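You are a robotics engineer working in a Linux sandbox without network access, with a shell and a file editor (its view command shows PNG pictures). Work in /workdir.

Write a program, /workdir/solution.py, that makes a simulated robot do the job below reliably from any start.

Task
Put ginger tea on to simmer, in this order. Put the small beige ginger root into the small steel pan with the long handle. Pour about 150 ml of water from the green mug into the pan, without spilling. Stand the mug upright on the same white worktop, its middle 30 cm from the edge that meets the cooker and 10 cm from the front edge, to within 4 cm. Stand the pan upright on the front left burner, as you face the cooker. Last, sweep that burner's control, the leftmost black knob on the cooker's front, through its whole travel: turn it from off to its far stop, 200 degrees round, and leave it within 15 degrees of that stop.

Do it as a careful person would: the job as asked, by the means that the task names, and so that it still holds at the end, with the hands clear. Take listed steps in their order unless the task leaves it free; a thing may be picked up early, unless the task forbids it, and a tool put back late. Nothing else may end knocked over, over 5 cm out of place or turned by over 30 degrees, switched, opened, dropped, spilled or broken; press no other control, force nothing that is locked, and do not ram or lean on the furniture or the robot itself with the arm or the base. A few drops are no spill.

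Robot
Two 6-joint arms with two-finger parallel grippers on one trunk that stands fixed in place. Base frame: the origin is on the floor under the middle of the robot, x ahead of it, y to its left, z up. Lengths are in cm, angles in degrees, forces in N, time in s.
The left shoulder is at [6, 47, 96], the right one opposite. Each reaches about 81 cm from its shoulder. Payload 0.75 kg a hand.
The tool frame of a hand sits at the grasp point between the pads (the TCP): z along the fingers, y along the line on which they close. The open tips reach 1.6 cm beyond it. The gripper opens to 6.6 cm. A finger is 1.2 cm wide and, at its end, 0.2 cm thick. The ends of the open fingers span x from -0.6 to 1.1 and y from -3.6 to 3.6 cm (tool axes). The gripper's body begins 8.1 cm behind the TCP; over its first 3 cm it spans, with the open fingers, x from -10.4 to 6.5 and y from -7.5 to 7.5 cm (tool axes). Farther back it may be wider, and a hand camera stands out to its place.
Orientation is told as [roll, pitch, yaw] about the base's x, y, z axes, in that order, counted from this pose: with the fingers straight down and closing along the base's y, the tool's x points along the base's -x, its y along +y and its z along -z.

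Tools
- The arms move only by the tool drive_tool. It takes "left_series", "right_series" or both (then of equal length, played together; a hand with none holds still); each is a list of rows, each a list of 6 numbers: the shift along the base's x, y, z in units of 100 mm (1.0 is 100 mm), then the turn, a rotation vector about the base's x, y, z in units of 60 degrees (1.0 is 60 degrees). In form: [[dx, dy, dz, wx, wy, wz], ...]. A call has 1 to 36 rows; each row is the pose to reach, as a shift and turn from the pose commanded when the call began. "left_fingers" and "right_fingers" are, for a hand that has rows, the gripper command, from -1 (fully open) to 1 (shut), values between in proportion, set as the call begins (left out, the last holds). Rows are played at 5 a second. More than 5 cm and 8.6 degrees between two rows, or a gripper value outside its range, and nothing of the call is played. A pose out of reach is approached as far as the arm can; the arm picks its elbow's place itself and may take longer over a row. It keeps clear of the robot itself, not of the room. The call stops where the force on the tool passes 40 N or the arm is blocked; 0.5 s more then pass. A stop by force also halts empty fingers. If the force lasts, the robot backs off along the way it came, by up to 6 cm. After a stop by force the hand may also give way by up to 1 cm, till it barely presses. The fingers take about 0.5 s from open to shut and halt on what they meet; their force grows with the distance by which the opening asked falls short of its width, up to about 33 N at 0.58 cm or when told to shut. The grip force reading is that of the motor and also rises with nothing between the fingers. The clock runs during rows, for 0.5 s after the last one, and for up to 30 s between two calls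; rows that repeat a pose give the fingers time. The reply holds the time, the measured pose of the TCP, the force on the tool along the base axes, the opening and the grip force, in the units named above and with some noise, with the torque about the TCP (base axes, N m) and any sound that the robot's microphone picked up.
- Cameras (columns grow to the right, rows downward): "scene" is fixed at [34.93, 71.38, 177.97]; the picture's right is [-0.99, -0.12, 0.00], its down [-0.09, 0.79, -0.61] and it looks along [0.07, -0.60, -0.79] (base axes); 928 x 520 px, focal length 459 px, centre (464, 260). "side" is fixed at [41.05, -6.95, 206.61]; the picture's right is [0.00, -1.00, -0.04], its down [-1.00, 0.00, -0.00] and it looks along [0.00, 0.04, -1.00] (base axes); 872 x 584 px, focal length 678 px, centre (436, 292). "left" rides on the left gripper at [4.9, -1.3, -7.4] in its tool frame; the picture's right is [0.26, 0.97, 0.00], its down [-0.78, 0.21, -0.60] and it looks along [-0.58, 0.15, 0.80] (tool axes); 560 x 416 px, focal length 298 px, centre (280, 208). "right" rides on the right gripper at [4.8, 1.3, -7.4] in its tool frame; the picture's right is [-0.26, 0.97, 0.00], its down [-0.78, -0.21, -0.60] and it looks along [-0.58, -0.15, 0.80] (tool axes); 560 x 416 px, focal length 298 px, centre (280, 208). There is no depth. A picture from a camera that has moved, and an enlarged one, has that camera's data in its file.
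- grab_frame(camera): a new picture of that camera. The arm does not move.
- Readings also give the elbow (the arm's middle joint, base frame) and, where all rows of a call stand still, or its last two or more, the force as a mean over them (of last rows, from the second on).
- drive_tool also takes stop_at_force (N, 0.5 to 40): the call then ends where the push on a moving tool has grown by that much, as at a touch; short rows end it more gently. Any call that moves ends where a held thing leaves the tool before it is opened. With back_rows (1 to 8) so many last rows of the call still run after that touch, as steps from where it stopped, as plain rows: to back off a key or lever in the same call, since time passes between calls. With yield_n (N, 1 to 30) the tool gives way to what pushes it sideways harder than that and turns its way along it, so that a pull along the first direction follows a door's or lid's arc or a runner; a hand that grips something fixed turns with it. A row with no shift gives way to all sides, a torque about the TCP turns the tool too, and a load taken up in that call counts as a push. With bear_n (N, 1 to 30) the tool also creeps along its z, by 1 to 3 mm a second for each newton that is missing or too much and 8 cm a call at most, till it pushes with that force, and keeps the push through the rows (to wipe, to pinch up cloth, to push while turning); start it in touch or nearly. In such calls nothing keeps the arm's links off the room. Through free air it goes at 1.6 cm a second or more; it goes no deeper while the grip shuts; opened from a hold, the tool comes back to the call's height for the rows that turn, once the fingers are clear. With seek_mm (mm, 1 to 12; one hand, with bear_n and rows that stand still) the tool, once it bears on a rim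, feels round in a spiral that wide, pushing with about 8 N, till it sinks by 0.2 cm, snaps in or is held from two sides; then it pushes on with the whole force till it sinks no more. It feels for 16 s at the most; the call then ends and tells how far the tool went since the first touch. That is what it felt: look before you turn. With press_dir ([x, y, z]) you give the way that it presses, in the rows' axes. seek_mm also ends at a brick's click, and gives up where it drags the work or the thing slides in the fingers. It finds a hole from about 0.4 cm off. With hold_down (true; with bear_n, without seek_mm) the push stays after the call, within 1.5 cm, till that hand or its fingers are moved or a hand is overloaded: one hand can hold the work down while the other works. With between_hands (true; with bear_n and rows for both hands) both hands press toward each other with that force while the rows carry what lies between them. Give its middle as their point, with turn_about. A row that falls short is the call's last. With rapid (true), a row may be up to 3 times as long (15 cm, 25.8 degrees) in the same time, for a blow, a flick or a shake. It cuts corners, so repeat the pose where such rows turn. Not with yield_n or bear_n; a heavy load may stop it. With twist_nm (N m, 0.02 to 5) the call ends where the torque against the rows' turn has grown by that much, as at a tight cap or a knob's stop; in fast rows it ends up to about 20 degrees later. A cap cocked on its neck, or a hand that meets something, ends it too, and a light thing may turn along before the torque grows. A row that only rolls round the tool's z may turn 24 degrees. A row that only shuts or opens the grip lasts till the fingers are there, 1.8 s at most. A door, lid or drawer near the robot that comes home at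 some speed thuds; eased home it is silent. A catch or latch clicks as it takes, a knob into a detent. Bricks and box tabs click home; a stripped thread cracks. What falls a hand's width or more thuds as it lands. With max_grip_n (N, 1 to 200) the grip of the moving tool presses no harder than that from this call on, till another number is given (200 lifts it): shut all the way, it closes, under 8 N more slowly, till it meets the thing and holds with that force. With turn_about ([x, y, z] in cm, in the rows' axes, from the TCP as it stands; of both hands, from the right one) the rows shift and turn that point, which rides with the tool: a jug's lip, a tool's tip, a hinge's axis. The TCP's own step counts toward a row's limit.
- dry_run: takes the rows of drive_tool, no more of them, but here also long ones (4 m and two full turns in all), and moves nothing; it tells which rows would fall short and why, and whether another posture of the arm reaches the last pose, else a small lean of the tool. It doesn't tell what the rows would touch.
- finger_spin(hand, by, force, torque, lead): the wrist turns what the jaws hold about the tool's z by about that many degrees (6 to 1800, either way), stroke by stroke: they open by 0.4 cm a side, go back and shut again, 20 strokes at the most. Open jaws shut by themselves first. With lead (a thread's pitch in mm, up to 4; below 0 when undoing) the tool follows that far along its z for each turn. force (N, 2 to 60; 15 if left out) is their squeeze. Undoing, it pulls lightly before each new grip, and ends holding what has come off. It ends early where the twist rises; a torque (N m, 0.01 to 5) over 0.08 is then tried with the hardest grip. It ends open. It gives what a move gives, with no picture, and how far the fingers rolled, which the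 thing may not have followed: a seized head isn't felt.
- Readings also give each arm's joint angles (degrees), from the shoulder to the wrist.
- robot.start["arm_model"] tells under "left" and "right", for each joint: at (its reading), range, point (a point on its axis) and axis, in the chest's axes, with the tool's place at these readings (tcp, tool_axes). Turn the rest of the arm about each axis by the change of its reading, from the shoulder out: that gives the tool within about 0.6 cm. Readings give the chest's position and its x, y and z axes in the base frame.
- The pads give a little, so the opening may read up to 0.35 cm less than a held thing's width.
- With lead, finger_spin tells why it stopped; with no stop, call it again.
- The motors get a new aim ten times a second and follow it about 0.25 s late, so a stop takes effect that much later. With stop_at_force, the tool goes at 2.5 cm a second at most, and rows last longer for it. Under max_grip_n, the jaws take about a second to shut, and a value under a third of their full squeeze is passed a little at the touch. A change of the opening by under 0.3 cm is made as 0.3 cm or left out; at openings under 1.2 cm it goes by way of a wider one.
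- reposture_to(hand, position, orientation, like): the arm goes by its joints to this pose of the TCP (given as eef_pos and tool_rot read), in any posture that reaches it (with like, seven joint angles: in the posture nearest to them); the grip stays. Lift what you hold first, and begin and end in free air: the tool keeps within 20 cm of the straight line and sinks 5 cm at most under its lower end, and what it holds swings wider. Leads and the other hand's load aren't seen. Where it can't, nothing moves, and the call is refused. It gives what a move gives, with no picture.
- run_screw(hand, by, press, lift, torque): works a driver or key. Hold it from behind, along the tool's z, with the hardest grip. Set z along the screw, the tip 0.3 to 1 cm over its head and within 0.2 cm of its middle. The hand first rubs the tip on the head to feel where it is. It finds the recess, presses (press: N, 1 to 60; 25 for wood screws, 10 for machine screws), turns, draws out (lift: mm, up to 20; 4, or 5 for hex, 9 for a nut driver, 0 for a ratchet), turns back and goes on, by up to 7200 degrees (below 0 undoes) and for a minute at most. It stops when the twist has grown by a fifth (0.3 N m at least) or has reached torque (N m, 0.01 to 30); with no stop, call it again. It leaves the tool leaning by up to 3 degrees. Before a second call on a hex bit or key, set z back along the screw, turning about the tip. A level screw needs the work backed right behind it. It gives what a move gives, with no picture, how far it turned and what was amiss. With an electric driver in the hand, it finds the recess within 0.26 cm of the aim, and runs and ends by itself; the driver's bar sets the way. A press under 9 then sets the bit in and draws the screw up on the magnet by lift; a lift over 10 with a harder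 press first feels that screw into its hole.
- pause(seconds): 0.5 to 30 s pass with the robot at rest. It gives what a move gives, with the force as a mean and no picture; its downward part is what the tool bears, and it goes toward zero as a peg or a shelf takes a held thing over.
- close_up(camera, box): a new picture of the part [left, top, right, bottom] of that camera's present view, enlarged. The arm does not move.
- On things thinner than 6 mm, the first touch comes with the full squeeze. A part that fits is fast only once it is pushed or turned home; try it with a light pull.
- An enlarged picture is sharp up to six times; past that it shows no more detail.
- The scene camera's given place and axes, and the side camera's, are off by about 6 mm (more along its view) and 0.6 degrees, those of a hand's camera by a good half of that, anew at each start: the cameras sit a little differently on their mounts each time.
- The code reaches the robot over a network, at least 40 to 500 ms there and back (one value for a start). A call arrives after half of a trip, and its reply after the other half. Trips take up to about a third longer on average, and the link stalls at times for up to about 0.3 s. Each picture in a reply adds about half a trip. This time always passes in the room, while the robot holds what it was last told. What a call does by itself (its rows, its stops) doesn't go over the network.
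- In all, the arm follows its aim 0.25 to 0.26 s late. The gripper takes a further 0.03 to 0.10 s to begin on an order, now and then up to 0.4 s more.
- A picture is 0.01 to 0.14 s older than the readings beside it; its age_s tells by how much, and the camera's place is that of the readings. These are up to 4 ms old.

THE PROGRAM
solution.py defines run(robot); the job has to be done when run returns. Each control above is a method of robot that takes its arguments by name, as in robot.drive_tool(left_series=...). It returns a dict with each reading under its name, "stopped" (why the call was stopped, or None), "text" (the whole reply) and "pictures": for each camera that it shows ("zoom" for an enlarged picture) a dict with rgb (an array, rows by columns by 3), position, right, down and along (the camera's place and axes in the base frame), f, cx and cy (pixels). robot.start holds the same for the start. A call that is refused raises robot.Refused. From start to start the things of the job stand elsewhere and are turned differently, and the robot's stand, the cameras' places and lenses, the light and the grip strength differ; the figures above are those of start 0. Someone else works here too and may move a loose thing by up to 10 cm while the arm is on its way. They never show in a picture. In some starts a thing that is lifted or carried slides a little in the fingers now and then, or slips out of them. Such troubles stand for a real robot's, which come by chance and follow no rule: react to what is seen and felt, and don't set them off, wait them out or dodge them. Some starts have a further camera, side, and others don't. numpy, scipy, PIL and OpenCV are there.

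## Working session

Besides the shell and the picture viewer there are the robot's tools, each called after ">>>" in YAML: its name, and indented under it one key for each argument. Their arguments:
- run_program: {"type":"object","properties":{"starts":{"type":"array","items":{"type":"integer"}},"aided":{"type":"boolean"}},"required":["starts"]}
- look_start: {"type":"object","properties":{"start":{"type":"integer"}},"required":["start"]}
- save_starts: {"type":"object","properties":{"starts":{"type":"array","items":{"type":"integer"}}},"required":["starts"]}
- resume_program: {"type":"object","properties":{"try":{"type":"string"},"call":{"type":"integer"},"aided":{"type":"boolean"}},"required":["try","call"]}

Start 0 reads:
t: 0.0
left_eef_pos: [30.05, 47.02, 115.83]
left_tool_rot: [0.1, 0.3, 0.1]
left_wrist_force: [0.2, -0.3, 0.2]
left_ft_torque: [0.01, 0.06, 0.0]
left_grip_width: 6.6
left_gripper_force: 0.0
left_joint angles: [0.1, -19.3, 0.0, 90.8, -0.1, 108.9, 0.1]
left_elbow: [1.68, 46.99, 126.29]
right_eef_pos: [30.04, -46.97, 115.81]
right_tool_rot: [0.1, 0.4, 0.1]
right_wrist_force: [0.8, 0.1, -0.3]
right_ft_torque: [-0.02, -0.05, -0.02]
right_grip_width: 6.6
right_gripper_force: 0.0
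right_joint angles: [0.0, -19.2, 0.0, 90.8, 0.1, 109.0, -0.1]
right_elbow: [1.7, -47.01, 126.32]
chest position: [0.01, 0.0, 96.0]
chest axes: [[1.0, 0.0, 0.0], [0.0, 1.0, 0.0], [0.0, 0.0, 1.0]]
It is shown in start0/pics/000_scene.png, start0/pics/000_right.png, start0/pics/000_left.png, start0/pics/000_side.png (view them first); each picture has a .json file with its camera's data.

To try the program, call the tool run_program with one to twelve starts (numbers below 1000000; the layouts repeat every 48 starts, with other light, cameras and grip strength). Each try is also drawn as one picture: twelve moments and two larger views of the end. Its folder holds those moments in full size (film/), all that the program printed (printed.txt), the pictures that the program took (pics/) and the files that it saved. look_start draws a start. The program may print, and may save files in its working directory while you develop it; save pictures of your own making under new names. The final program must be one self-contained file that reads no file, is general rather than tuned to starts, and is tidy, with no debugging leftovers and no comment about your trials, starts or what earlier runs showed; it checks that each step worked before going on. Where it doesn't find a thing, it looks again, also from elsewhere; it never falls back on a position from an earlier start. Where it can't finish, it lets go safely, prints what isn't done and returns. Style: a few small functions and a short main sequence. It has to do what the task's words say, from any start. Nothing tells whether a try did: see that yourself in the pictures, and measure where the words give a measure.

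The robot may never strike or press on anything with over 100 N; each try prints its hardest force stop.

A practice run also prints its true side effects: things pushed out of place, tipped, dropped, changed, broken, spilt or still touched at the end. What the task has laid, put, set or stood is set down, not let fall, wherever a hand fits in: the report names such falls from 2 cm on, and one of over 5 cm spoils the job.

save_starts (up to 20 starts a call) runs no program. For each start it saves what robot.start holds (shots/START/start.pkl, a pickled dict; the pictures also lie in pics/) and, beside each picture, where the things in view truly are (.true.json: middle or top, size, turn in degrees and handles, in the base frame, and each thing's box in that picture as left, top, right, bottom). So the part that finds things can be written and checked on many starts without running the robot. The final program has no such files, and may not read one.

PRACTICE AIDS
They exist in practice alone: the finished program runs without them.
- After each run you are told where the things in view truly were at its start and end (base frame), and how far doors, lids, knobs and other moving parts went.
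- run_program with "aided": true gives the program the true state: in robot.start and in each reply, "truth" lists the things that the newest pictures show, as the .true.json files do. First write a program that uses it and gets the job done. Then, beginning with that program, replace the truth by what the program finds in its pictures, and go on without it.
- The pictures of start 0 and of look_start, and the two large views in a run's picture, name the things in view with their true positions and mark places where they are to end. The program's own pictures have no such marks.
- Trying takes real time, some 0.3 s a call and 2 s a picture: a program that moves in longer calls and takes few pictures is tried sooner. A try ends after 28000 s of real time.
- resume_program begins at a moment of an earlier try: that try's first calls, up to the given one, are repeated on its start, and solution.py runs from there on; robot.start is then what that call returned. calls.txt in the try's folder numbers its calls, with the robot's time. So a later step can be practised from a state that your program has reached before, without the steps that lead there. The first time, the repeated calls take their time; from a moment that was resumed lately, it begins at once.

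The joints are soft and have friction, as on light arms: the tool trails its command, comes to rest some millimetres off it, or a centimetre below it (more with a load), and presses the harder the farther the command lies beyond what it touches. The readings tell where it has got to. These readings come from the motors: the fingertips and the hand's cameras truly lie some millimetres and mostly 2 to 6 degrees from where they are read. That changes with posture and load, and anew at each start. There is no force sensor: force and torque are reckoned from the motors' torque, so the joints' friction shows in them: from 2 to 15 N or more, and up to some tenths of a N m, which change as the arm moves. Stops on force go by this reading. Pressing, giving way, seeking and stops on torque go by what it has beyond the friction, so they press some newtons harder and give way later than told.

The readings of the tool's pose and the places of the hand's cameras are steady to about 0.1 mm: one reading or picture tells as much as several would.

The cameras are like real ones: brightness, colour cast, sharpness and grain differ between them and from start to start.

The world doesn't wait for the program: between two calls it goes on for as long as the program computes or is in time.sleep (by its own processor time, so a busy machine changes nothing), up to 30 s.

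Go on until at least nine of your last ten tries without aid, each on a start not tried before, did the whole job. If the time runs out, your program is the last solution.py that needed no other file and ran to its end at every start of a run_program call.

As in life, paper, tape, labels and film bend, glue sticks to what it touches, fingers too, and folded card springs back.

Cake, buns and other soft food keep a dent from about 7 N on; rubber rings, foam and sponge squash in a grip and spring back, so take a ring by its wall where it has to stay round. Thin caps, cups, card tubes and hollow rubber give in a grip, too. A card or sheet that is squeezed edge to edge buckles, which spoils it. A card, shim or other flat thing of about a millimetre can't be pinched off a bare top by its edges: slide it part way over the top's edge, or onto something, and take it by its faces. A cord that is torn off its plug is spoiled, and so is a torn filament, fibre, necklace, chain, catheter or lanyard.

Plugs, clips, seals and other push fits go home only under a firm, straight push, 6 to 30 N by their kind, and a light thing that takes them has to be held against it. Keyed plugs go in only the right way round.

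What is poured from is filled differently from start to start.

```bash
cd /workdir && ls -laR . | head -50 && cat start0/pics/*.json | head -150; nproc; free -g; python3 -c "import numpy, scipy, cv2, PIL; print(numpy.__version__, scipy.__version__, cv2.__version__, PIL.__version__)"; python3 --version; pip list 2>/dev/null
```

```text
.:
total 16
drwxr-xr-x  4 agent agent 4096 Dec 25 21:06 .
drwxr-xr-x 22 root  root  4096 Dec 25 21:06 ..
drwxr-xr-x  2 agent agent 4096 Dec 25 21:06 pics
drwxr-xr-x  3 agent agent 4096 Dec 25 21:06 start0

./pics:
total 8
drwxr-xr-x 2 agent agent 4096 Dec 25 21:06 .
drwxr-xr-x 4 agent agent 4096 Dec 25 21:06 ..

./start0:
total 12
drwxr-xr-x 3 agent agent 4096 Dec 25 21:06 .
drwxr-xr-x 4 agent agent 4096 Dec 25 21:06 ..
drwxr-xr-x 2 agent agent 4096 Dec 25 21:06 pics

./start0/pics:
total 2124
drwxr-xr-x 2 agent agent   4096 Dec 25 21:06 .
drwxr-xr-x 3 agent agent   4096 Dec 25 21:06 ..
-rw-r--r-- 1 agent agent    195 Jan  1  1970 000_left.json
-rw-r--r-- 1 agent agent 372023 Jan  1  1970 000_left.png
-rw-r--r-- 1 agent agent    198 Jan  1  1970 000_right.json
-rw-r--r-- 1 agent agent 336772 Jan  1  1970 000_right.png
-rw-r--r-- 1 agent agent    194 Jan  1  1970 000_scene.json
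-rw-r--r-- 1 agent agent 735258 Jan  1  1970 000_scene.png
-rw-r--r-- 1 agent agent    193 Jan  1  1970 000_side.json
-rw-r--r-- 1 agent agent 700073 Jan  1  1970 000_side.png
{"position": [25.28, 45.66, 123.27], "right": [-0.2598, 0.9656, 0.003], "down": [0.7789, 0.2077, 0.5918], "along": [0.5708, 0.1561, -0.8061], "f": 297.8, "cx": 280.0, "cy": 208.0, "age_s": 0.024}{"position": [25.19, -45.71, 123.19], "right": [0.2529, 0.9675, -0.0018], "down": [0.7813, -0.2032, 0.5902], "along": [0.5706, -0.1507, -0.8073], "f": 297.8, "cx": 280.0, "cy": 208.0, "age_s": 0.02}{"position": [34.93, 71.38, 177.97], "right": [-0.9931, -0.1173, 0.0], "down": [-0.093, 0.7875, -0.6092], "along": [0.0714, -0.605, -0.793], "f": 458.9, "cx": 464.0, "cy": 260.0, "age_s": 0.046}{"position": [41.05, -6.95, 206.61], "right": [0.0, -0.9993, -0.0364], "down": [-1.0, 0.0001, -0.0024], "along": [0.0024, 0.0364, -0.9993], "f": 678.3, "cx": 436.0, "cy": 292.0, "age_s": 0.044}2
               total        used        free      shared  buff/cache   available
Mem:               3           0           3           0           0           3
Swap:              0           0           0
2.3.5 1.16.1 4.12.0 12.3.0
Python 3.13.15
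```

View /workdir/start0/pics/000_scene.png

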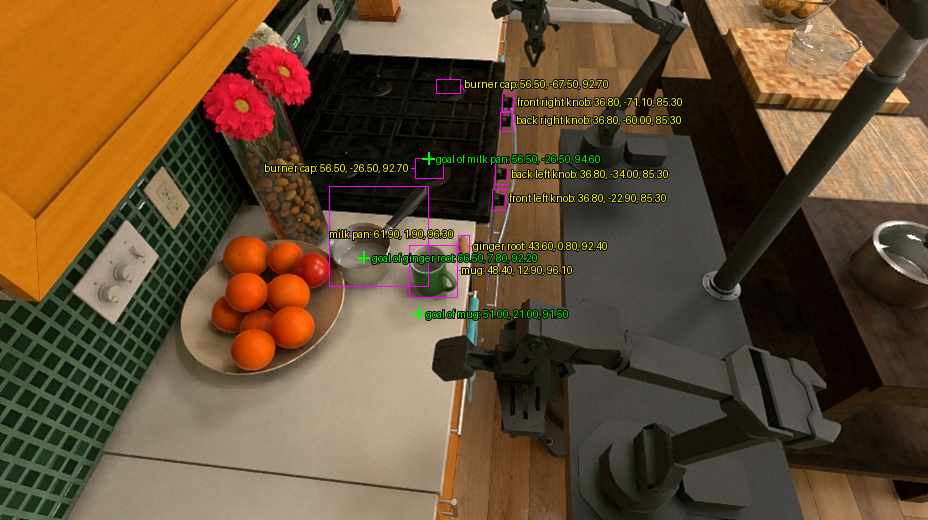

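View /workdir/start0/pics/000_side.png

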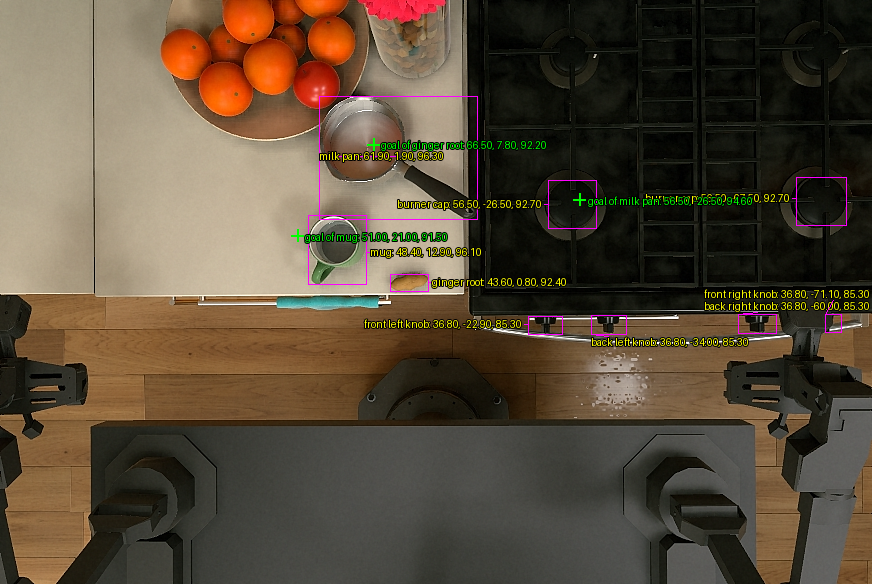

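View /workdir/start0/pics/000_left.png

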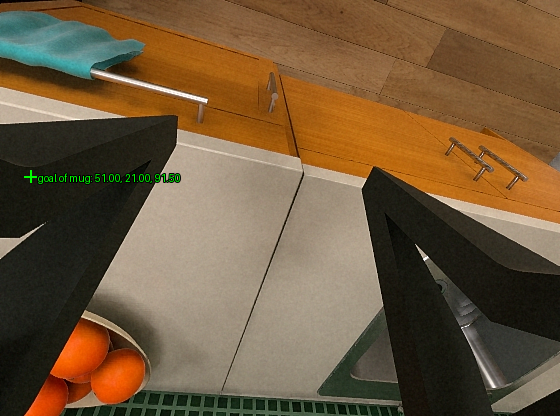

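View /workdir/start0/pics/000_right.png

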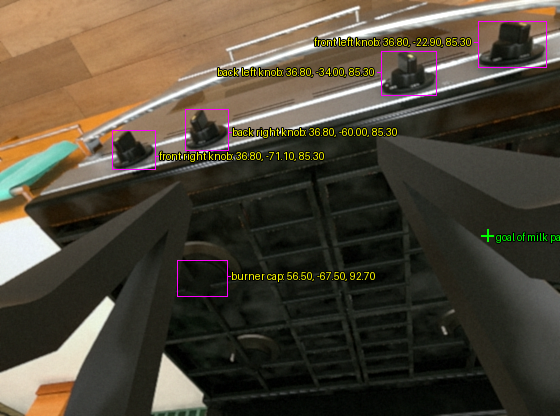

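>>> save_starts:
  starts: [0,1,2,3,4,5,6,7,8,9,10,11,12,13,14,15,16,17,18,19]

```text
shots/0: start.pkl, pics/000_scene.true.json, pics/000_right.true.json, pics/000_left.true.json, pics/000_side.true.json
shots/1: start.pkl, pics/000_scene.true.json, pics/000_right.true.json, pics/000_left.true.json, pics/000_side.true.json
shots/2: start.pkl, pics/000_scene.true.json, pics/000_right.true.json, pics/000_left.true.json, pics/000_side.true.json
shots/3: start.pkl, pics/000_scene.true.json, pics/000_right.true.json, pics/000_left.true.json, pics/000_side.true.json
shots/4: start.pkl, pics/000_scene.true.json, pics/000_right.true.json, pics/000_left.true.json, pics/000_side.true.json
shots/5: start.pkl, pics/000_scene.true.json, pics/000_right.true.json, pics/000_left.true.json, pics/000_side.true.json
shots/6: start.pkl, pics/000_scene.true.json, pics/000_right.true.json, pics/000_left.true.json, pics/000_side.true.json
shots/7: start.pkl, pics/000_scene.true.json, pics/000_right.true.json, pics/000_left.true.json, pics/000_side.true.json
shots/8: start.pkl, pics/000_scene.true.json, pics/000_right.true.json, pics/000_left.true.json, pics/000_side.true.json
shots/9: start.pkl, pics/000_scene.true.json, pics/000_right.true.json, pics/000_left.true.json, pics/000_side.true.json
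shots/10: start.pkl, pics/000_scene.true.json, pics/000_right.true.json, pics/000_left.true.json, pics/000_side.true.json
shots/11: start.pkl, pics/000_scene.true.json, pics/000_right.true.json, pics/000_left.true.json, pics/000_side.true.json
shots/12: start.pkl, pics/000_scene.true.json, pics/000_right.true.json, pics/000_left.true.json, pics/000_side.true.json
shots/13: start.pkl, pics/000_scene.true.json, pics/000_right.true.json, pics/000_left.true.json, pics/000_side.true.json
shots/14: start.pkl, pics/000_scene.true.json, pics/000_right.true.json, pics/000_left.true.json, pics/000_side.true.json
shots/15: start.pkl, pics/000_scene.true.json, pics/000_right.true.json, pics/000_left.true.json, pics/000_side.true.json
shots/16: start.pkl, pics/000_scene.true.json, pics/000_right.true.json, pics/000_left.true.json, pics/000_side.true.json
shots/17: start.pkl, pics/000_scene.true.json, pics/000_right.true.json, pics/000_left.true.json, pics/000_side.true.json
shots/18: start.pkl, pics/000_scene.true.json, pics/000_right.true.json, pics/000_left.true.json, pics/000_side.true.json
shots/19: start.pkl, pics/000_scene.true.json, pics/000_right.true.json, pics/000_left.true.json, pics/000_side.true.json
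```

```bash
cd /workdir && ls -R shots/0 shots/1 && for f in shots/0/pics/*.true.json; do echo $f; cat $f; echo; done; python3 -c "
import pickle, pprint, numpy as np
s=pickle.load(open('shots/0/start.pkl','rb'))
for k,v in s.items():
    if k=='pictures':
        for c,p in v.items():
            print(c,{a:(b if a!='rgb' else b.shape) for a,b in p.items()})
    else:
        print(k); pprint.pprint(v)
"
```

```text
shots/0:
pics
start.pkl

shots/0/pics:
000_left.json
000_left.png
000_left.true.json
000_right.json
000_right.png
000_right.true.json
000_scene.json
000_scene.png
000_scene.true.json
000_side.json
000_side.png
000_side.true.json

shots/1:
pics
start.pkl

shots/1/pics:
000_left.json
000_left.png
000_left.true.json
000_right.json
000_right.png
000_right.true.json
000_scene.json
000_scene.png
000_scene.true.json
000_side.json
000_side.png
000_side.true.json
shots/0/pics/000_left.true.json
{"time_s": 0.0, "things": [{"name": "ginger root", "centre": [43.6, 0.8, 92.4], "size": [6.6, 2.8, 2.2], "yaw": -80.0, "tilt": 10, "foot_top_z": [90.9, 93.9]}, {"name": "milk pan", "centre": [61.9, 1.9, 96.3], "size": [28.8, 14.5, 9.8], "yaw": -125.0, "tilt": 0, "foot_top_z": [91.4, 101.2], "handles": [[57.3, -5.3, 99.0]]}, {"name": "mug", "centre": [48.4, 12.9, 96.1], "size": [11.6, 7.8, 9.5], "yaw": 150.0, "tilt": 0, "foot_top_z": [91.4, 100.9], "handles": [[43.8, 15.6, 96.9]]}, {"name": "left worktop", "top": [54.0, 23.0, 91.4], "size": [58.0, 22.0], "yaw": -90.0}, {"name": "front left ring", "top": [56.5, -26.5, 94.6], "size": [17.0, 17.0], "yaw": -90.0}, {"name": "front left knob", "centre": [36.8, -22.9, 85.3], "handles": [[35.4, -22.9, 85.3]], "moves": "turns", "axis": [-1.0, 0.0, 0.0], "pivot": [38.2, -22.9, 85.3], "now": 0.0, "shut_open": [0.0, 200.0]}, {"name": "back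 right knob", "centre": [36.8, -60.0, 85.3], "handles": [[35.4, -60.0, 85.3]], "moves": "turns", "axis": [-1.0, 0.0, 0.0], "pivot": [38.2, -60.0, 85.3], "now": 0.0, "shut_open": [0.0, 200.0]}, {"name": "back left knob", "centre": [36.8, -34.0, 85.3], "handles": [[35.4, -34.0, 85.3]], "moves": "turns", "axis": [-1.0, 0.0, 0.0], "pivot": [38.2, -34.0, 85.3], "now": 0.0, "shut_open": [0.0, 200.0]}, {"name": "front right knob", "centre": [36.8, -71.1, 85.3], "handles": [[35.4, -71.1, 85.3]], "moves": "turns", "axis": [-1.0, 0.0, 0.0], "pivot": [38.2, -71.1, 85.3], "now": 0.0, "shut_open": [0.0, 200.0]}, {"name": "burner cap", "centre": [56.5, -67.5, 92.7], "size": [8.0, 8.0, 0.7], "yaw": -90.0, "tilt": 0, "foot_top_z": [92.4, 93.1]}, {"name": "burner cap", "centre": [56.5, -26.5, 92.7], "size": [8.0, 8.0, 0.7], "yaw": -90.0, "tilt": 0, "foot_top_z": [92.4, 93.1]}]}
shots/0/pics/000_right.true.json
{"time_s": 0.0, "things": [{"name": "ginger root", "centre": [43.6, 0.8, 92.4], "size": [6.6, 2.8, 2.2], "yaw": -80.0, "tilt": 10, "foot_top_z": [90.9, 93.9]}, {"name": "milk pan", "centre": [61.9, 1.9, 96.3], "size": [28.8, 14.5, 9.8], "yaw": -125.0, "tilt": 0, "foot_top_z": [91.4, 101.2], "handles": [[57.3, -5.3, 99.0]]}, {"name": "mug", "centre": [48.4, 12.9, 96.1], "size": [11.6, 7.8, 9.5], "yaw": 150.0, "tilt": 0, "foot_top_z": [91.4, 100.9], "handles": [[43.8, 15.6, 96.9]]}, {"name": "left worktop", "top": [54.0, 23.0, 91.4], "size": [58.0, 22.0], "yaw": -90.0}, {"name": "front left ring", "top": [56.5, -26.5, 94.6], "size": [17.0, 17.0], "yaw": -90.0}, {"name": "front left knob", "centre": [36.8, -22.9, 85.3], "handles": [[35.4, -22.9, 85.3]], "moves": "turns", "axis": [-1.0, 0.0, 0.0], "pivot": [38.2, -22.9, 85.3], "now": 0.0, "shut_open": [0.0, 200.0], "box": [478, 21, 546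, 67]}, {"name": "back right knob", "centre": [36.8, -60.0, 85.3], "handles": [[35.4, -60.0, 85.3]], "moves": "turns", "axis": [-1.0, 0.0, 0.0], "pivot": [38.2, -60.0, 85.3], "now": 0.0, "shut_open": [0.0, 200.0], "box": [185, 109, 228, 150]}, {"name": "back left knob", "centre": [36.8, -34.0, 85.3], "handles": [[35.4, -34.0, 85.3]], "moves": "turns", "axis": [-1.0, 0.0, 0.0], "pivot": [38.2, -34.0, 85.3], "now": 0.0, "shut_open": [0.0, 200.0], "box": [381, 51, 436, 95]}, {"name": "front right knob", "centre": [36.8, -71.1, 85.3], "handles": [[35.4, -71.1, 85.3]], "moves": "turns", "axis": [-1.0, 0.0, 0.0], "pivot": [38.2, -71.1, 85.3], "now": 0.0, "shut_open": [0.0, 200.0], "box": [112, 130, 155, 169]}, {"name": "burner cap", "centre": [56.5, -67.5, 92.7], "size": [8.0, 8.0, 0.7], "yaw": -90.0, "tilt": 0, "foot_top_z": [92.4, 93.1], "box": [177, 260, 227, 296]}, {"name": "burner cap", "centre": [56.5, -26.5, 92.7], "size": [8.0, 8.0, 0.7], "yaw": -90.0, "tilt": 0, "foot_top_z": [92.4, 93.1]}]}
shots/0/pics/000_scene.true.json
{"time_s": 0.0, "things": [{"name": "ginger root", "centre": [43.6, 0.8, 92.4], "size": [6.6, 2.8, 2.2], "yaw": -80.0, "tilt": 10, "foot_top_z": [90.9, 93.9], "box": [458, 235, 469, 257]}, {"name": "milk pan", "centre": [61.9, 1.9, 96.3], "size": [28.8, 14.5, 9.8], "yaw": -125.0, "tilt": 0, "foot_top_z": [91.4, 101.2], "handles": [[57.3, -5.3, 99.0]], "box": [329, 186, 428, 286]}, {"name": "mug", "centre": [48.4, 12.9, 96.1], "size": [11.6, 7.8, 9.5], "yaw": 150.0, "tilt": 0, "foot_top_z": [91.4, 100.9], "handles": [[43.8, 15.6, 96.9]], "box": [409, 245, 457, 297]}, {"name": "left worktop", "top": [54.0, 23.0, 91.4], "size": [58.0, 22.0], "yaw": -90.0}, {"name": "front left ring", "top": [56.5, -26.5, 94.6], "size": [17.0, 17.0], "yaw": -90.0}, {"name":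 "front left knob", "centre": [36.8, -22.9, 85.3], "handles": [[35.4, -22.9, 85.3]], "moves": "turns", "axis": [-1.0, 0.0, 0.0], "pivot": [38.2, -22.9, 85.3], "now": 0.0, "shut_open": [0.0, 200.0], "box": [492, 189, 505, 210]}, {"name": "back right knob", "centre": [36.8, -60.0, 85.3], "handles": [[35.4, -60.0, 85.3]], "moves": "turns", "axis": [-1.0, 0.0, 0.0], "pivot": [38.2, -60.0, 85.3], "now": 0.0, "shut_open": [0.0, 200.0], "box": [500, 112, 512, 131]}, {"name": "back left knob", "centre": [36.8, -34.0, 85.3], "handles": [[35.4, -34.0, 85.3]], "moves": "turns", "axis": [-1.0, 0.0, 0.0], "pivot": [38.2, -34.0, 85.3], "now": 0.0, "shut_open": [0.0, 200.0], "box": [495, 163, 507, 184]}, {"name": "front right knob", "centre": [36.8, -71.1, 85.3], "handles": [[35.4, -71.1, 85.3]], "moves": "turns", "axis": [-1.0, 0.0, 0.0], "pivot": [38.2, -71.1, 85.3], "now": 0.0, "shut_open": [0.0, 200.0], "box": [502, 93, 513, 111]}, {"name": "burner cap", "centre": [56.5, -67.5, 92.7], "size": [8.0, 8.0, 0.7], "yaw": -90.0, "tilt": 0, "foot_top_z": [92.4, 93.1], "box": [436, 79, 460, 93]}, {"name": "burner cap", "centre": [56.5, -26.5, 92.7], "size": [8.0, 8.0, 0.7], "yaw": -90.0, "tilt": 0, "foot_top_z": [92.4, 93.1], "box": [415, 158, 443, 178]}]}
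shots/0/pics/000_side.true.json
{"time_s": 0.0, "things": [{"name": "ginger root", "centre": [43.6, 0.8, 92.4], "size": [6.6, 2.8, 2.2], "yaw": -80.0, "tilt": 10, "foot_top_z": [90.9, 93.9], "box": [390, 274, 428, 291]}, {"name": "milk pan", "centre": [61.9, 1.9, 96.3], "size": [28.8, 14.5, 9.8], "yaw": -125.0, "tilt": 0, "foot_top_z": [91.4, 101.2], "handles": [[57.3, -5.3, 99.0]], "box": [319, 96, 477, 219]}, {"name": "mug", "centre": [48.4, 12.9, 96.1], "size": [11.6, 7.8, 9.5], "yaw": 150.0, "tilt": 0, "foot_top_z": [91.4, 100.9], "handles": [[43.8, 15.6, 96.9]], "box": [308, 215, 366, 284]}, {"name": "left worktop", "top": [54.0, 23.0, 91.4], "size": [58.0, 22.0], "yaw": -90.0}, {"name": "front left ring", "top": [56.5, -26.5, 94.6], "size": [17.0, 17.0], "yaw": -90.0}, {"name": "front left knob", "centre": [36.8, -22.9, 85.3], "handles": [[35.4, -22.9, 85.3]], "moves": "turns", "axis": [-1.0, 0.0, 0.0], "pivot": [38.2, -22.9, 85.3], "now": 0.0, "shut_open": [0.0, 200.0], "box": [528, 316, 562, 334]}, {"name": "back right knob", "centre": [36.8, -60.0, 85.3], "handles": [[35.4, -60.0, 85.3]], "moves": "turns", "axis": [-1.0, 0.0, 0.0], "pivot": [38.2, -60.0, 85.3], "now": 0.0, "shut_open": [0.0, 200.0], "box": [738, 314, 776, 333]}, {"name": "back left knob", "centre": [36.8, -34.0, 85.3], "handles": [[35.4, -34.0, 85.3]], "moves": "turns", "axis": [-1.0, 0.0, 0.0], "pivot": [38.2, -34.0, 85.3], "now": 0.0, "shut_open": [0.0, 200.0], "box": [591, 315, 626, 334]}, {"name": "front right knob", "centre": [36.8, -71.1, 85.3], "handles": [[35.4, -71.1, 85.3]], "moves": "turns", "axis": [-1.0, 0.0, 0.0], "pivot": [38.2, -71.1, 85.3], "now": 0.0, "shut_open": [0.0, 200.0], "box": [825, 314, 841, 332]}, {"name": "burner cap", "centre": [56.5, -67.5, 92.7], "size": [8.0, 8.0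, 0.7], "yaw": -90.0, "tilt": 0, "foot_top_z": [92.4, 93.1], "box": [796, 177, 846, 225]}, {"name": "burner cap", "centre": [56.5, -26.5, 92.7], "size": [8.0, 8.0, 0.7], "yaw": -90.0, "tilt": 0, "foot_top_z": [92.4, 93.1], "box": [548, 180, 596, 228]}]}
stopped
None
text
('t: 0.0\n'
 'left_eef_pos: [30.05, 47.02, 115.83]\n'
 'left_tool_rot: [0.1, 0.3, 0.1]\n'
 'left_wrist_force: [0.2, -0.3, 0.2]\n'
 'left_ft_torque: [0.01, 0.06, 0.0]\n'
 'left_grip_width: 6.6\n'
 'left_gripper_force: 0.0\n'
 'left_joint angles: [0.1, -19.3, 0.0, 90.8, -0.1, 108.9, 0.1]\n'
 'left_elbow: [1.68, 46.99, 126.29]\n'
 'right_eef_pos: [30.04, -46.97, 115.81]\n'
 'right_tool_rot: [0.1, 0.4, 0.1]\n'
 'right_wrist_force: [0.8, 0.1, -0.3]\n'
 'right_ft_torque: [-0.02, -0.05, -0.02]\n'
 'right_grip_width: 6.6\n'
 'right_gripper_force: 0.0\n'
 'right_joint angles: [0.0, -19.2, 0.0, 90.8, 0.1, 109.0, -0.1]\n'
 'right_elbow: [1.7, -47.01, 126.32]\n'
 'chest position: [0.01, 0.0, 96.0]\n'
 'chest axes: [[1.0, 0.0, 0.0], [0.0, 1.0, 0.0], [0.0, 0.0, 1.0]]')
t
0.0
left_eef_pos
[30.05, 47.02, 115.83]
left_tool_rot
[0.1, 0.3, 0.1]
left_wrist_force
[0.2, -0.3, 0.2]
left_ft_torque
[0.01, 0.06, 0.0]
left_grip_width
6.6
left_gripper_force
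0.0
left_joint angles
[0.1, -19.3, 0.0, 90.8, -0.1, 108.9, 0.1]
left_elbow
[1.68, 46.99, 126.29]
right_eef_pos
[30.04, -46.97, 115.81]
right_tool_rot
[0.1, 0.4, 0.1]
right_wrist_force
[0.8, 0.1, -0.3]
right_ft_torque
[-0.02, -0.05, -0.02]
right_grip_width
6.6
right_gripper_force
0.0
right_joint angles
[0.0, -19.2, 0.0, 90.8, 0.1, 109.0, -0.1]
right_elbow
[1.7, -47.01, 126.32]
chest position
[0.01, 0.0, 96.0]
chest axes
[[1.0, 0.0, 0.0], [0.0, 1.0, 0.0], [0.0, 0.0, 1.0]]
scene {'position': array([ 34.93,  71.38, 177.97]), 'right': array([-0.9931, -0.1173,  0.    ]), 'down': array([-0.093 ,  0.7875, -0.6092]), 'along': array([ 0.0714, -0.605 , -0.793 ]), 'f': 458.9, 'cx': 464.0, 'cy': 260.0, 'age_s': 0.046, 'rgb': (520, 928, 3)}
right {'position': array([ 25.19, -45.71, 123.19]), 'right': array([ 0.2529,  0.9675, -0.0018]), 'down': array([ 0.7813, -0.2032,  0.5902]), 'along': array([ 0.5706, -0.1507, -0.8073]), 'f': 297.8, 'cx': 280.0, 'cy': 208.0, 'age_s': 0.02, 'rgb': (416, 560, 3)}
left {'position': array([ 25.28,  45.66, 123.27]), 'right': array([-0.2598,  0.9656,  0.003 ]), 'down': array([0.7789, 0.2077, 0.5918]), 'along': array([ 0.5708,  0.1561, -0.8061]), 'f': 297.8, 'cx': 280.0, 'cy': 208.0, 'age_s': 0.024, 'rgb': (416, 560, 3)}
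side {'position': array([ 41.05,  -6.95, 206.61]), 'right': array([ 0.    , -0.9993, -0.0364]), 'down': array([-1.0e+00,  1.0e-04, -2.4e-03]), 'along': array([ 0.0024,  0.0364, -0.9993]), 'f': 678.3, 'cx': 436.0, 'cy': 292.0, 'age_s': 0.044, 'rgb': (584, 872, 3)}
arm_model
{'left': {'at': [0.1, -19.29, 0.0, 90.78, -0.12, 108.89, 0.13],
          'axis': [[0.0, 0.0, -1.0],
                   [0.0017, 1.0, 0.0],
                   [0.0, 0.0, 0.0],
                   [0.0017, 1.0, 0.0],
                   [-0.9483, 0.0016, -0.3175],
                   [0.001, 1.0, 0.0021],
                   [0.0067, -0.0021, 1.0]],
          'point': [[6.0, 47.0, -4.81],
                    [6.0, 47.0, 0.0],
                    [6.0, 47.0, 0.0],
                    [1.71, 47.01, 30.28],
                    [20.67, 46.98, 36.63],
                    [30.16, 46.96, 39.81],
                    [30.09, 46.98, 29.33]],
          'range': [[-175.0, 175.0],
                    [-104.0, 70.0],
                    [0.0, 0.0],
                    [2.0, 178.0],
                    [-175.0, 175.0],
                    [-105.0, 126.0],
                    [-175.0, 175.0]],
          'slides': [False, False, False, False, False, False, False],
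          'tcp': [30.03, 47.0, 19.83],
          'tool_axes': [[-1.0, -0.0021, 0.0059],
                        [-0.0021, 1.0, 0.0021],
                        [-0.0059, 0.0021, -1.0]]},
 'right': {'at': [0.0, -19.25, 0.0, 90.76, 0.08, 108.96, -0.09],
           'axis': [[0.0, 0.0, 1.0],
                    [0.0, 1.0, 0.0],
                    [0.0, 0.0, 0.0],
                    [0.0, 1.0, 0.0],
                    [0.9484, 0.0, 0.317],
                    [-0.0005, 1.0, 0.0014],
                    [-0.0083, 0.0014, -1.0]],
           'point': [[6.0, -47.0, -4.8],
                     [6.0, -47.0, 0.0],
                     [6.0, -47.0, 0.0],
                     [1.73, -47.0, 30.29],
                     [20.7, -47.0, 36.63],
                     [30.19, -47.0, 39.8],
                     [30.1, -46.99, 29.32]],
           'range': [[-175.0, 175.0],
                     [-104.0, 70.0],
                     [0.0, 0.0],
                     [2.0, 178.0],
                     [-175.0, 175.0],
                     [-105.0, 126.0],
                     [-175.0, 175.0]],
           'slides': [False, False, False, False, False, False, False],
           'tcp': [30.03, -46.97, 19.82],
           'tool_axes': [[-1.0, -0.0012, 0.0075],
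                         [-0.0012, 1.0, 0.0014],
                         [-0.0075, 0.0014, -1.0]]}}
```

```bash
mkdir -p /workdir/dev && cd /workdir && cat > dev/common.py <<'EOF'
import pickle, json, glob, os, numpy as np, cv2
from PIL import Image, ImageDraw
def load(n):
    s=pickle.load(open(f'/workdir/shots/{n}/start.pkl','rb'))
    t=json.load(open(f'/workdir/shots/{n}/pics/000_scene.true.json'))
    return s,t['things']
def th(things,name):
    r=[t for t in things if t['name']==name]
    return r[0] if r else None
def sheet(imgs,cols,path,size=None,labels=None):
    if size is None: size=(imgs[0].shape[1],imgs[0].shape[0])
    rows=(len(imgs)+cols-1)//cols
    S=np.zeros((rows*size[1],cols*size[0],3),np.uint8)
    for i,im in enumerate(imgs):
        if im.ndim==2: im=np.dstack([im]*3)
        im=cv2.resize(np.ascontiguousarray(im).astype(np.uint8),size,interpolation=cv2.INTER_AREA if im.shape[1]>size[0] else cv2.INTER_CUBIC)
        if labels: cv2.putText(im,str(labels[i]),(4,16),cv2.FONT_HERSHEY_SIMPLEX,0.5,(255,255,0),1)
        S[(i//cols)*size[1]:(i//cols+1)*size[1],(i%cols)*size[0]:(i%cols+1)*size[0]]=im
    Image.fromarray(S).save(path)
EOF
cat > dev/list.py <<'EOF'
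import sys; sys.path.insert(0,'/workdir/dev')
from common import *
for n in sorted(int(os.path.basename(p)) for p in glob.glob('/workdir/shots/*')):
    s,T=load(n)
    print(n,list(s['pictures']),'scene',s['pictures']['scene']['position'],s['pictures']['scene']['f'],s['pictures']['scene']['rgb'].shape,'chest',s['chest position'],s['left_eef_pos'])
    for nm in ['ginger root','milk pan','mug','left worktop','front left ring','front left knob']:
        t=th(T,nm)
        if t is None: print('   ',nm,None); continue
        print('   ',nm,t.get('centre',t.get('top')),t.get('size'),t.get('yaw'),t.get('handles'),t.get('axis',''))
EOF
python3 dev/list.py
```

```text
0 ['scene', 'right', 'left', 'side'] scene [ 34.93  71.38 177.97] 458.9 (520, 928, 3) chest [0.01, 0.0, 96.0] [30.05, 47.02, 115.83]
    ginger root [43.6, 0.8, 92.4] [6.6, 2.8, 2.2] -80.0 None 
    milk pan [61.9, 1.9, 96.3] [28.8, 14.5, 9.8] -125.0 [[57.3, -5.3, 99.0]] 
    mug [48.4, 12.9, 96.1] [11.6, 7.8, 9.5] 150.0 [[43.8, 15.6, 96.9]] 
    left worktop [54.0, 23.0, 91.4] [58.0, 22.0] -90.0 None 
    front left ring [56.5, -26.5, 94.6] [17.0, 17.0] -90.0 None 
    front left knob [36.8, -22.9, 85.3] None None [[35.4, -22.9, 85.3]] [-1.0, 0.0, 0.0]
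1 ['scene', 'right', 'left', 'side'] scene [-40.75 -68.94 193.38] 714.3 (520, 928, 3) chest [-0.01, 0.01, 96.01] [30.03, 47.02, 115.83]
    ginger root [33.5, -2.9, 92.4] [6.6, 2.8, 2.2] 70.0 None 
    milk pan [51.9, 1.9, 96.3] [28.8, 14.5, 9.8] -125.0 [[47.3, -5.3, 99.0]] 
    mug [38.4, 12.9, 96.1] [11.6, 7.8, 9.5] 150.0 [[33.8, 15.6, 96.9]] 
    left worktop [44.0, 23.0, 91.4] [58.0, 22.0] -90.0 None 
    front left ring [46.5, -26.5, 94.6] [17.0, 17.0] -90.0 None 
    front left knob [26.8, -22.9, 85.3] None None [[25.4, -22.9, 85.3]] [-1.0, 0.0, 0.0]
2 ['scene', 'right', 'left', 'side'] scene [ 50.01  64.05 182.67] 561.6 (520, 928, 3) chest [0.01, 0.01, 96.0] [30.09, 46.98, 119.7]
    ginger root [38.5, -6.6, 92.4] [6.6, 2.8, 2.2] 97.0 None 
    milk pan [56.9, -3.2, 96.3] [28.8, 14.5, 9.8] -125.0 [[52.3, -10.3, 99.0]] 
    mug [43.5, 7.9, 96.1] [11.6, 7.8, 9.5] 150.0 [[38.8, 10.6, 96.9]] 
    left worktop [49.0, 18.0, 91.4] [58.0, 22.0] -90.0 None 
    front left ring [51.5, -31.5, 94.6] [17.0, 17.0] -90.0 None 
    front left knob [31.8, -27.9, 85.3] None None [[30.4, -27.9, 85.3]] [-1.0, 0.0, 0.0]
3 ['scene', 'right', 'left', 'side'] scene [ 36.31 -92.1  204.58] 714.3 (520, 928, 3) chest [0.02, 0.01, 96.0] [29.18, 20.14, 119.99]
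    ginger root [39.0, 11.7, 92.4] [6.6, 2.8, 2.2] -78.0 None 
    milk pan [56.9, 16.9, 96.3] [28.8, 14.5, 9.8] -125.0 [[52.3, 9.7, 99.0]] 
    mug [43.4, 27.9, 96.1] [11.6, 7.8, 9.5] 150.0 [[38.8, 30.6, 96.9]] 
    left worktop [49.0, 38.0, 91.4] [58.0, 22.0] -90.0 None 
    front left ring [51.5, -11.5, 94.6] [17.0, 17.0] -90.0 None 
    front left knob [31.8, -7.9, 85.3] None None [[30.4, -7.9, 85.3]] [-1.0, 0.0, 0.0]
4 ['scene', 'right', 'left', 'side'] scene [  7.   -66.68 174.17] 535.0 (520, 928, 3) chest [0.02, 0.0, 96.01] [28.27, 21.29, 120.02]
    ginger root [35.0, 9.2, 92.4] [6.6, 2.8, 2.2] 86.0 None 
    milk pan [51.9, 11.9, 96.3] [28.8, 14.5, 9.8] -125.0 [[47.3, 4.7, 99.0]] 
    mug [38.4, 22.9, 96.1] [11.6, 7.8, 9.5] 150.0 [[33.8, 25.6, 96.9]] 
    left worktop [44.0, 33.0, 91.4] [58.0, 22.0] -90.0 None 
    front left ring [46.5, -16.5, 94.6] [17.0, 17.0] -90.0 None 
    front left knob [26.8, -12.9, 85.3] None None [[25.4, -12.9, 85.3]] [-1.0, 0.0, 0.0]
5 ['scene', 'right', 'left', 'side'] scene [ 15.27 -53.37 189.5 ] 629.2 (520, 928, 3) chest [0.02, -0.02, 95.99] [29.95, 19.01, 119.93]
    ginger root [33.6, 6.4, 92.4] [6.6, 2.8, 2.2] -105.0 None 
    milk pan [51.9, 11.9, 96.3] [28.8, 14.5, 9.8] -125.0 [[47.3, 4.7, 99.0]] 
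    mug [38.4, 22.9, 96.1] [11.6, 7.8, 9.5] 150.0 [[33.8, 25.6, 96.9]] 
    left worktop [44.0, 33.0, 91.4] [58.0, 22.0] -90.0 None 
    front left ring [46.5, -16.5, 94.6] [17.0, 17.0] -90.0 None 
    front left knob [26.8, -12.9, 85.3] None None [[25.4, -12.9, 85.3]] [-1.0, 0.0, 0.0]
6 ['scene', 'right', 'left', 'side'] scene [  9.    52.89 188.76] 714.3 (520, 928, 3) chest [0.01, 0.0, 96.0] [30.08, 46.98, 119.78]
    ginger root [34.6, -10.2, 92.4] [6.6, 2.8, 2.2] 92.0 None 
    milk pan [51.9, -8.2, 96.3] [28.8, 14.5, 9.8] -125.0 [[47.3, -15.3, 99.0]] 
    mug [38.4, 2.9, 96.1] [11.6, 7.8, 9.5] 150.0 [[33.8, 5.6, 96.9]] 
    left worktop [44.0, 13.0, 91.4] [58.0, 22.0] -90.0 None 
    front left ring [46.5, -36.5, 94.6] [17.0, 17.0] -90.0 None 
    front left knob [26.8, -32.9, 85.3] None None [[25.4, -32.9, 85.3]] [-1.0, 0.0, 0.0]
7 ['scene', 'right', 'left', 'side'] scene [ 34.81 -66.74 179.96] 647.0 (520, 928, 3) chest [0.01, -0.0, 95.99] [27.78, 22.08, 120.01]
    ginger root [34.1, 10.7, 92.4] [6.6, 2.8, 2.2] -99.0 None 
    milk pan [51.9, 11.9, 96.3] [28.8, 14.5, 9.8] -125.0 [[47.3, 4.7, 99.0]] 
    mug [38.4, 22.9, 96.1] [11.6, 7.8, 9.5] 150.0 [[33.8, 25.6, 96.9]] 
    left worktop [44.0, 33.0, 91.4] [58.0, 22.0] -90.0 None 
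    front left ring [46.5, -16.5, 94.6] [17.0, 17.0] -90.0 None 
    front left knob [26.8, -12.9, 85.3] None None [[25.4, -12.9, 85.3]] [-1.0, 0.0, 0.0]
8 ['scene', 'right', 'left', 'side'] scene [ 16.2  107.   185.92] 701.6 (520, 928, 3) chest [0.0, -0.01, 95.99] [25.5, 13.94, 119.98]
    ginger root [43.6, -3.0, 92.4] [6.6, 2.8, 2.2] 64.0 None 
    milk pan [61.9, 1.9, 96.3] [28.8, 14.5, 9.8] -125.0 [[57.3, -5.3, 99.0]] 
    mug [48.4, 12.9, 96.1] [11.6, 7.8, 9.5] 150.0 [[43.8, 15.6, 96.9]] 
    left worktop [54.0, 23.0, 91.4] [58.0, 22.0] -90.0 None 
    front left ring [56.5, -26.5, 94.6] [17.0, 17.0] -90.0 None 
    front left knob [36.8, -22.9, 85.3] None None [[35.4, -22.9, 85.3]] [-1.0, 0.0, 0.0]
9 ['scene', 'right', 'left', 'side'] scene [ 17.84  58.19 187.05] 714.3 (520, 928, 3) chest [0.0, -0.02, 95.98] [30.04, 47.01, 115.86]
    ginger root [34.2, -9.9, 92.4] [6.6, 2.8, 2.2] -83.0 None 
    milk pan [51.9, -8.1, 96.3] [28.8, 14.5, 9.8] -125.0 [[47.3, -15.3, 99.0]] 
    mug [38.4, 2.9, 96.1] [11.6, 7.8, 9.5] 150.0 [[33.8, 5.6, 96.9]] 
    left worktop [44.0, 13.0, 91.4] [58.0, 22.0] -90.0 None 
    front left ring [46.5, -36.5, 94.6] [17.0, 17.0] -90.0 None 
    front left knob [26.8, -32.9, 85.3] None None [[25.4, -32.9, 85.3]] [-1.0, 0.0, 0.0]
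10 ['scene', 'right', 'left', 'side'] scene [-15.49 -84.45 198.36] 714.3 (520, 928, 3) chest [-0.0, 0.0, 96.0] [27.98, 21.66, 119.97]
    ginger root [34.8, 7.3, 92.4] [6.6, 2.8, 2.2] 84.0 None 
    milk pan [51.9, 11.9, 96.3] [28.8, 14.5, 9.8] -125.0 [[47.3, 4.7, 99.0]] 
    mug [38.4, 22.9, 96.1] [11.6, 7.8, 9.5] 150.0 [[33.8, 25.6, 96.9]] 
    left worktop [44.0, 33.0, 91.4] [58.0, 22.0] -90.0 None 
    front left ring [46.5, -16.5, 94.6] [17.0, 17.0] -90.0 None 
    front left knob [26.8, -12.9, 85.3] None None [[25.4, -12.9, 85.3]] [-1.0, 0.0, 0.0]
11 ['scene', 'right', 'left', 'side'] scene [ 34.59 -59.89 186.5 ] 653.4 (520, 928, 3) chest [0.0, -0.0, 96.0] [30.4, 18.3, 119.93]
    ginger root [34.2, 7.7, 92.4] [6.6, 2.8, 2.2] -93.0 None 
    milk pan [51.9, 11.9, 96.3] [28.8, 14.5, 9.8] -125.0 [[47.3, 4.7, 99.0]] 
    mug [38.4, 22.9, 96.1] [11.6, 7.8, 9.5] 150.0 [[33.8, 25.6, 96.9]] 
    left worktop [44.0, 33.0, 91.4] [58.0, 22.0] -90.0 None 
    front left ring [46.5, -16.5, 94.6] [17.0, 17.0] -90.0 None 
    front left knob [26.8, -12.9, 85.3] None None [[25.4, -12.9, 85.3]] [-1.0, 0.0, 0.0]
12 ['scene', 'right', 'left', 'side'] scene [ -8.9  -64.38 168.21] 607.8 (520, 928, 3) chest [0.0, 0.01, 96.0] [26.98, 22.94, 119.99]
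    ginger root [33.8, 6.8, 92.4] [6.6, 2.8, 2.2] 82.0 None 
    milk pan [51.9, 11.9, 96.3] [28.8, 14.5, 9.8] -125.0 [[47.3, 4.7, 99.0]] 
    mug [38.4, 22.9, 96.1] [11.6, 7.8, 9.5] 150.0 [[33.8, 25.6, 96.9]] 
    left worktop [44.0, 33.0, 91.4] [58.0, 22.0] -90.0 None 
    front left ring [46.5, -16.5, 94.6] [17.0, 17.0] -90.0 None 
    front left knob [26.8, -12.9, 85.3] None None [[25.4, -12.9, 85.3]] [-1.0, 0.0, 0.0]
13 ['scene', 'right', 'left', 'side'] scene [ 31.43 -73.55 220.13] 714.3 (520, 928, 3) chest [0.0, -0.01, 96.01] [30.01, 18.96, 119.95]
    ginger root [32.7, 5.7, 92.4] [6.6, 2.8, 2.2] -99.0 None 
    milk pan [51.9, 11.9, 96.3] [28.8, 14.5, 9.8] -125.0 [[47.3, 4.7, 99.0]] 
    mug [38.4, 22.9, 96.1] [11.6, 7.8, 9.5] 150.0 [[33.8, 25.6, 96.9]] 
    left worktop [44.0, 33.0, 91.4] [58.0, 22.0] -90.0 None 
    front left ring [46.5, -16.5, 94.6] [17.0, 17.0] -90.0 None 
    front left knob [26.8, -12.9, 85.3] None None [[25.4, -12.9, 85.3]] [-1.0, 0.0, 0.0]
14 ['scene', 'right', 'left', 'side'] scene [ 38.15 -73.17 220.38] 714.3 (520, 928, 3) chest [0.01, -0.0, 96.0] [29.61, 19.57, 119.9]
    ginger root [34.3, 7.7, 92.4] [6.6, 2.8, 2.2] 72.0 None 
    milk pan [51.9, 11.9, 96.3] [28.8, 14.5, 9.8] -125.0 [[47.3, 4.7, 99.0]] 
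    mug [38.4, 22.9, 96.1] [11.6, 7.8, 9.5] 150.0 [[33.8, 25.6, 96.9]] 
    left worktop [44.0, 33.0, 91.4] [58.0, 22.0] -90.0 None 
    front left ring [46.5, -16.5, 94.6] [17.0, 17.0] -90.0 None 
    front left knob [26.8, -12.9, 85.3] None None [[25.4, -12.9, 85.3]] [-1.0, 0.0, 0.0]
15 ['scene', 'right', 'left', 'side'] scene [ 21.85  91.62 166.24] 501.4 (520, 928, 3) chest [-0.02, -0.0, 96.01] [28.3, 21.35, 120.01]
    ginger root [34.8, 8.1, 92.4] [6.6, 2.8, 2.2] 94.0 None 
    milk pan [51.9, 11.9, 96.3] [28.8, 14.5, 9.8] -125.0 [[47.3, 4.7, 99.0]] 
    mug [38.4, 22.9, 96.1] [11.6, 7.8, 9.5] 150.0 [[33.8, 25.6, 96.9]] 
    left worktop [44.0, 33.0, 91.4] [58.0, 22.0] -90.0 None 
    front left ring [46.5, -16.5, 94.6] [17.0, 17.0] -90.0 None 
    front left knob [26.8, -12.9, 85.3] None None [[25.4, -12.9, 85.3]] [-1.0, 0.0, 0.0]
16 ['scene', 'right', 'left', 'side'] scene [ -1.63 -62.4  175.08] 562.7 (520, 928, 3) chest [-0.0, -0.0, 96.0] [28.38, 21.25, 119.97]
    ginger root [33.4, 5.7, 92.4] [6.6, 2.8, 2.2] -65.0 None 
    milk pan [51.9, 11.9, 96.3] [28.8, 14.5, 9.8] -125.0 [[47.3, 4.7, 99.0]] 
    mug [38.4, 22.9, 96.1] [11.6, 7.8, 9.5] 150.0 [[33.8, 25.6, 96.9]] 
    left worktop [44.0, 33.0, 91.4] [58.0, 22.0] -90.0 None 
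    front left ring [46.5, -16.5, 94.6] [17.0, 17.0] -90.0 None 
    front left knob [26.8, -12.9, 85.3] None None [[25.4, -12.9, 85.3]] [-1.0, 0.0, 0.0]
17 ['scene', 'right', 'left', 'side'] scene [ 24.32 -66.21 179.19] 679.5 (520, 928, 3) chest [0.02, -0.0, 96.0] [25.12, 14.55, 119.96]
    ginger root [39.3, 8.2, 92.4] [6.6, 2.8, 2.2] 78.0 None 
    milk pan [56.9, 11.9, 96.3] [28.8, 14.5, 9.8] -125.0 [[52.3, 4.7, 99.0]] 
    mug [43.4, 22.9, 96.1] [11.6, 7.8, 9.5] 150.0 [[38.8, 25.6, 96.9]] 
    left worktop [49.0, 33.0, 91.4] [58.0, 22.0] -90.0 None 
    front left ring [51.5, -16.5, 94.6] [17.0, 17.0] -90.0 None 
    front left knob [31.8, -12.9, 85.3] None None [[30.4, -12.9, 85.3]] [-1.0, 0.0, 0.0]
18 ['scene', 'right', 'left', 'side'] scene [-22.45  71.92 216.88] 714.3 (520, 928, 3) chest [0.01, -0.0, 96.01] [28.4, 21.2, 119.97]
    ginger root [33.8, 8.0, 92.4] [6.6, 2.8, 2.2] 116.0 None 
    milk pan [51.9, 11.9, 96.3] [28.8, 14.5, 9.8] -125.0 [[47.3, 4.7, 99.0]] 
    mug [38.4, 22.9, 96.1] [11.6, 7.8, 9.5] 150.0 [[33.8, 25.6, 96.9]] 
    left worktop [44.0, 33.0, 91.4] [58.0, 22.0] -90.0 None 
    front left ring [46.5, -16.5, 94.6] [17.0, 17.0] -90.0 None 
    front left knob [26.8, -12.9, 85.3] None None [[25.4, -12.9, 85.3]] [-1.0, 0.0, 0.0]
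19 ['scene', 'right', 'left', 'side'] scene [  7.02 115.42 189.82] 714.3 (520, 928, 3) chest [-0.01, 0.0, 96.0] [29.21, 20.13, 120.04]
    ginger root [33.7, 11.0, 92.4] [6.6, 2.8, 2.2] 77.0 None 
    milk pan [51.9, 11.9, 96.3] [28.8, 14.5, 9.8] -125.0 [[47.3, 4.7, 99.0]] 
    mug [38.4, 22.9, 96.1] [11.6, 7.8, 9.5] 150.0 [[33.8, 25.6, 96.9]] 
    left worktop [44.0, 33.0, 91.4] [58.0, 22.0] -90.0 None 
    front left ring [46.5, -16.5, 94.6] [17.0, 17.0] -90.0 None 
    front left knob [26.8, -12.9, 85.3] None None [[25.4, -12.9, 85.3]] [-1.0, 0.0, 0.0]
```

```bash
cd /workdir && python3 -c "
import sys; sys.path.insert(0,'dev')
from common import *
ims=[load(n)[0]['pictures']['scene']['rgb'] for n in range(20)]
sheet(ims[:9],3,'dev/a.png',(640,360),list(range(9)))
sheet(ims[9:18],3,'dev/b.png',(640,360),list(range(9,18)))
"
```

```text
(no output)
```

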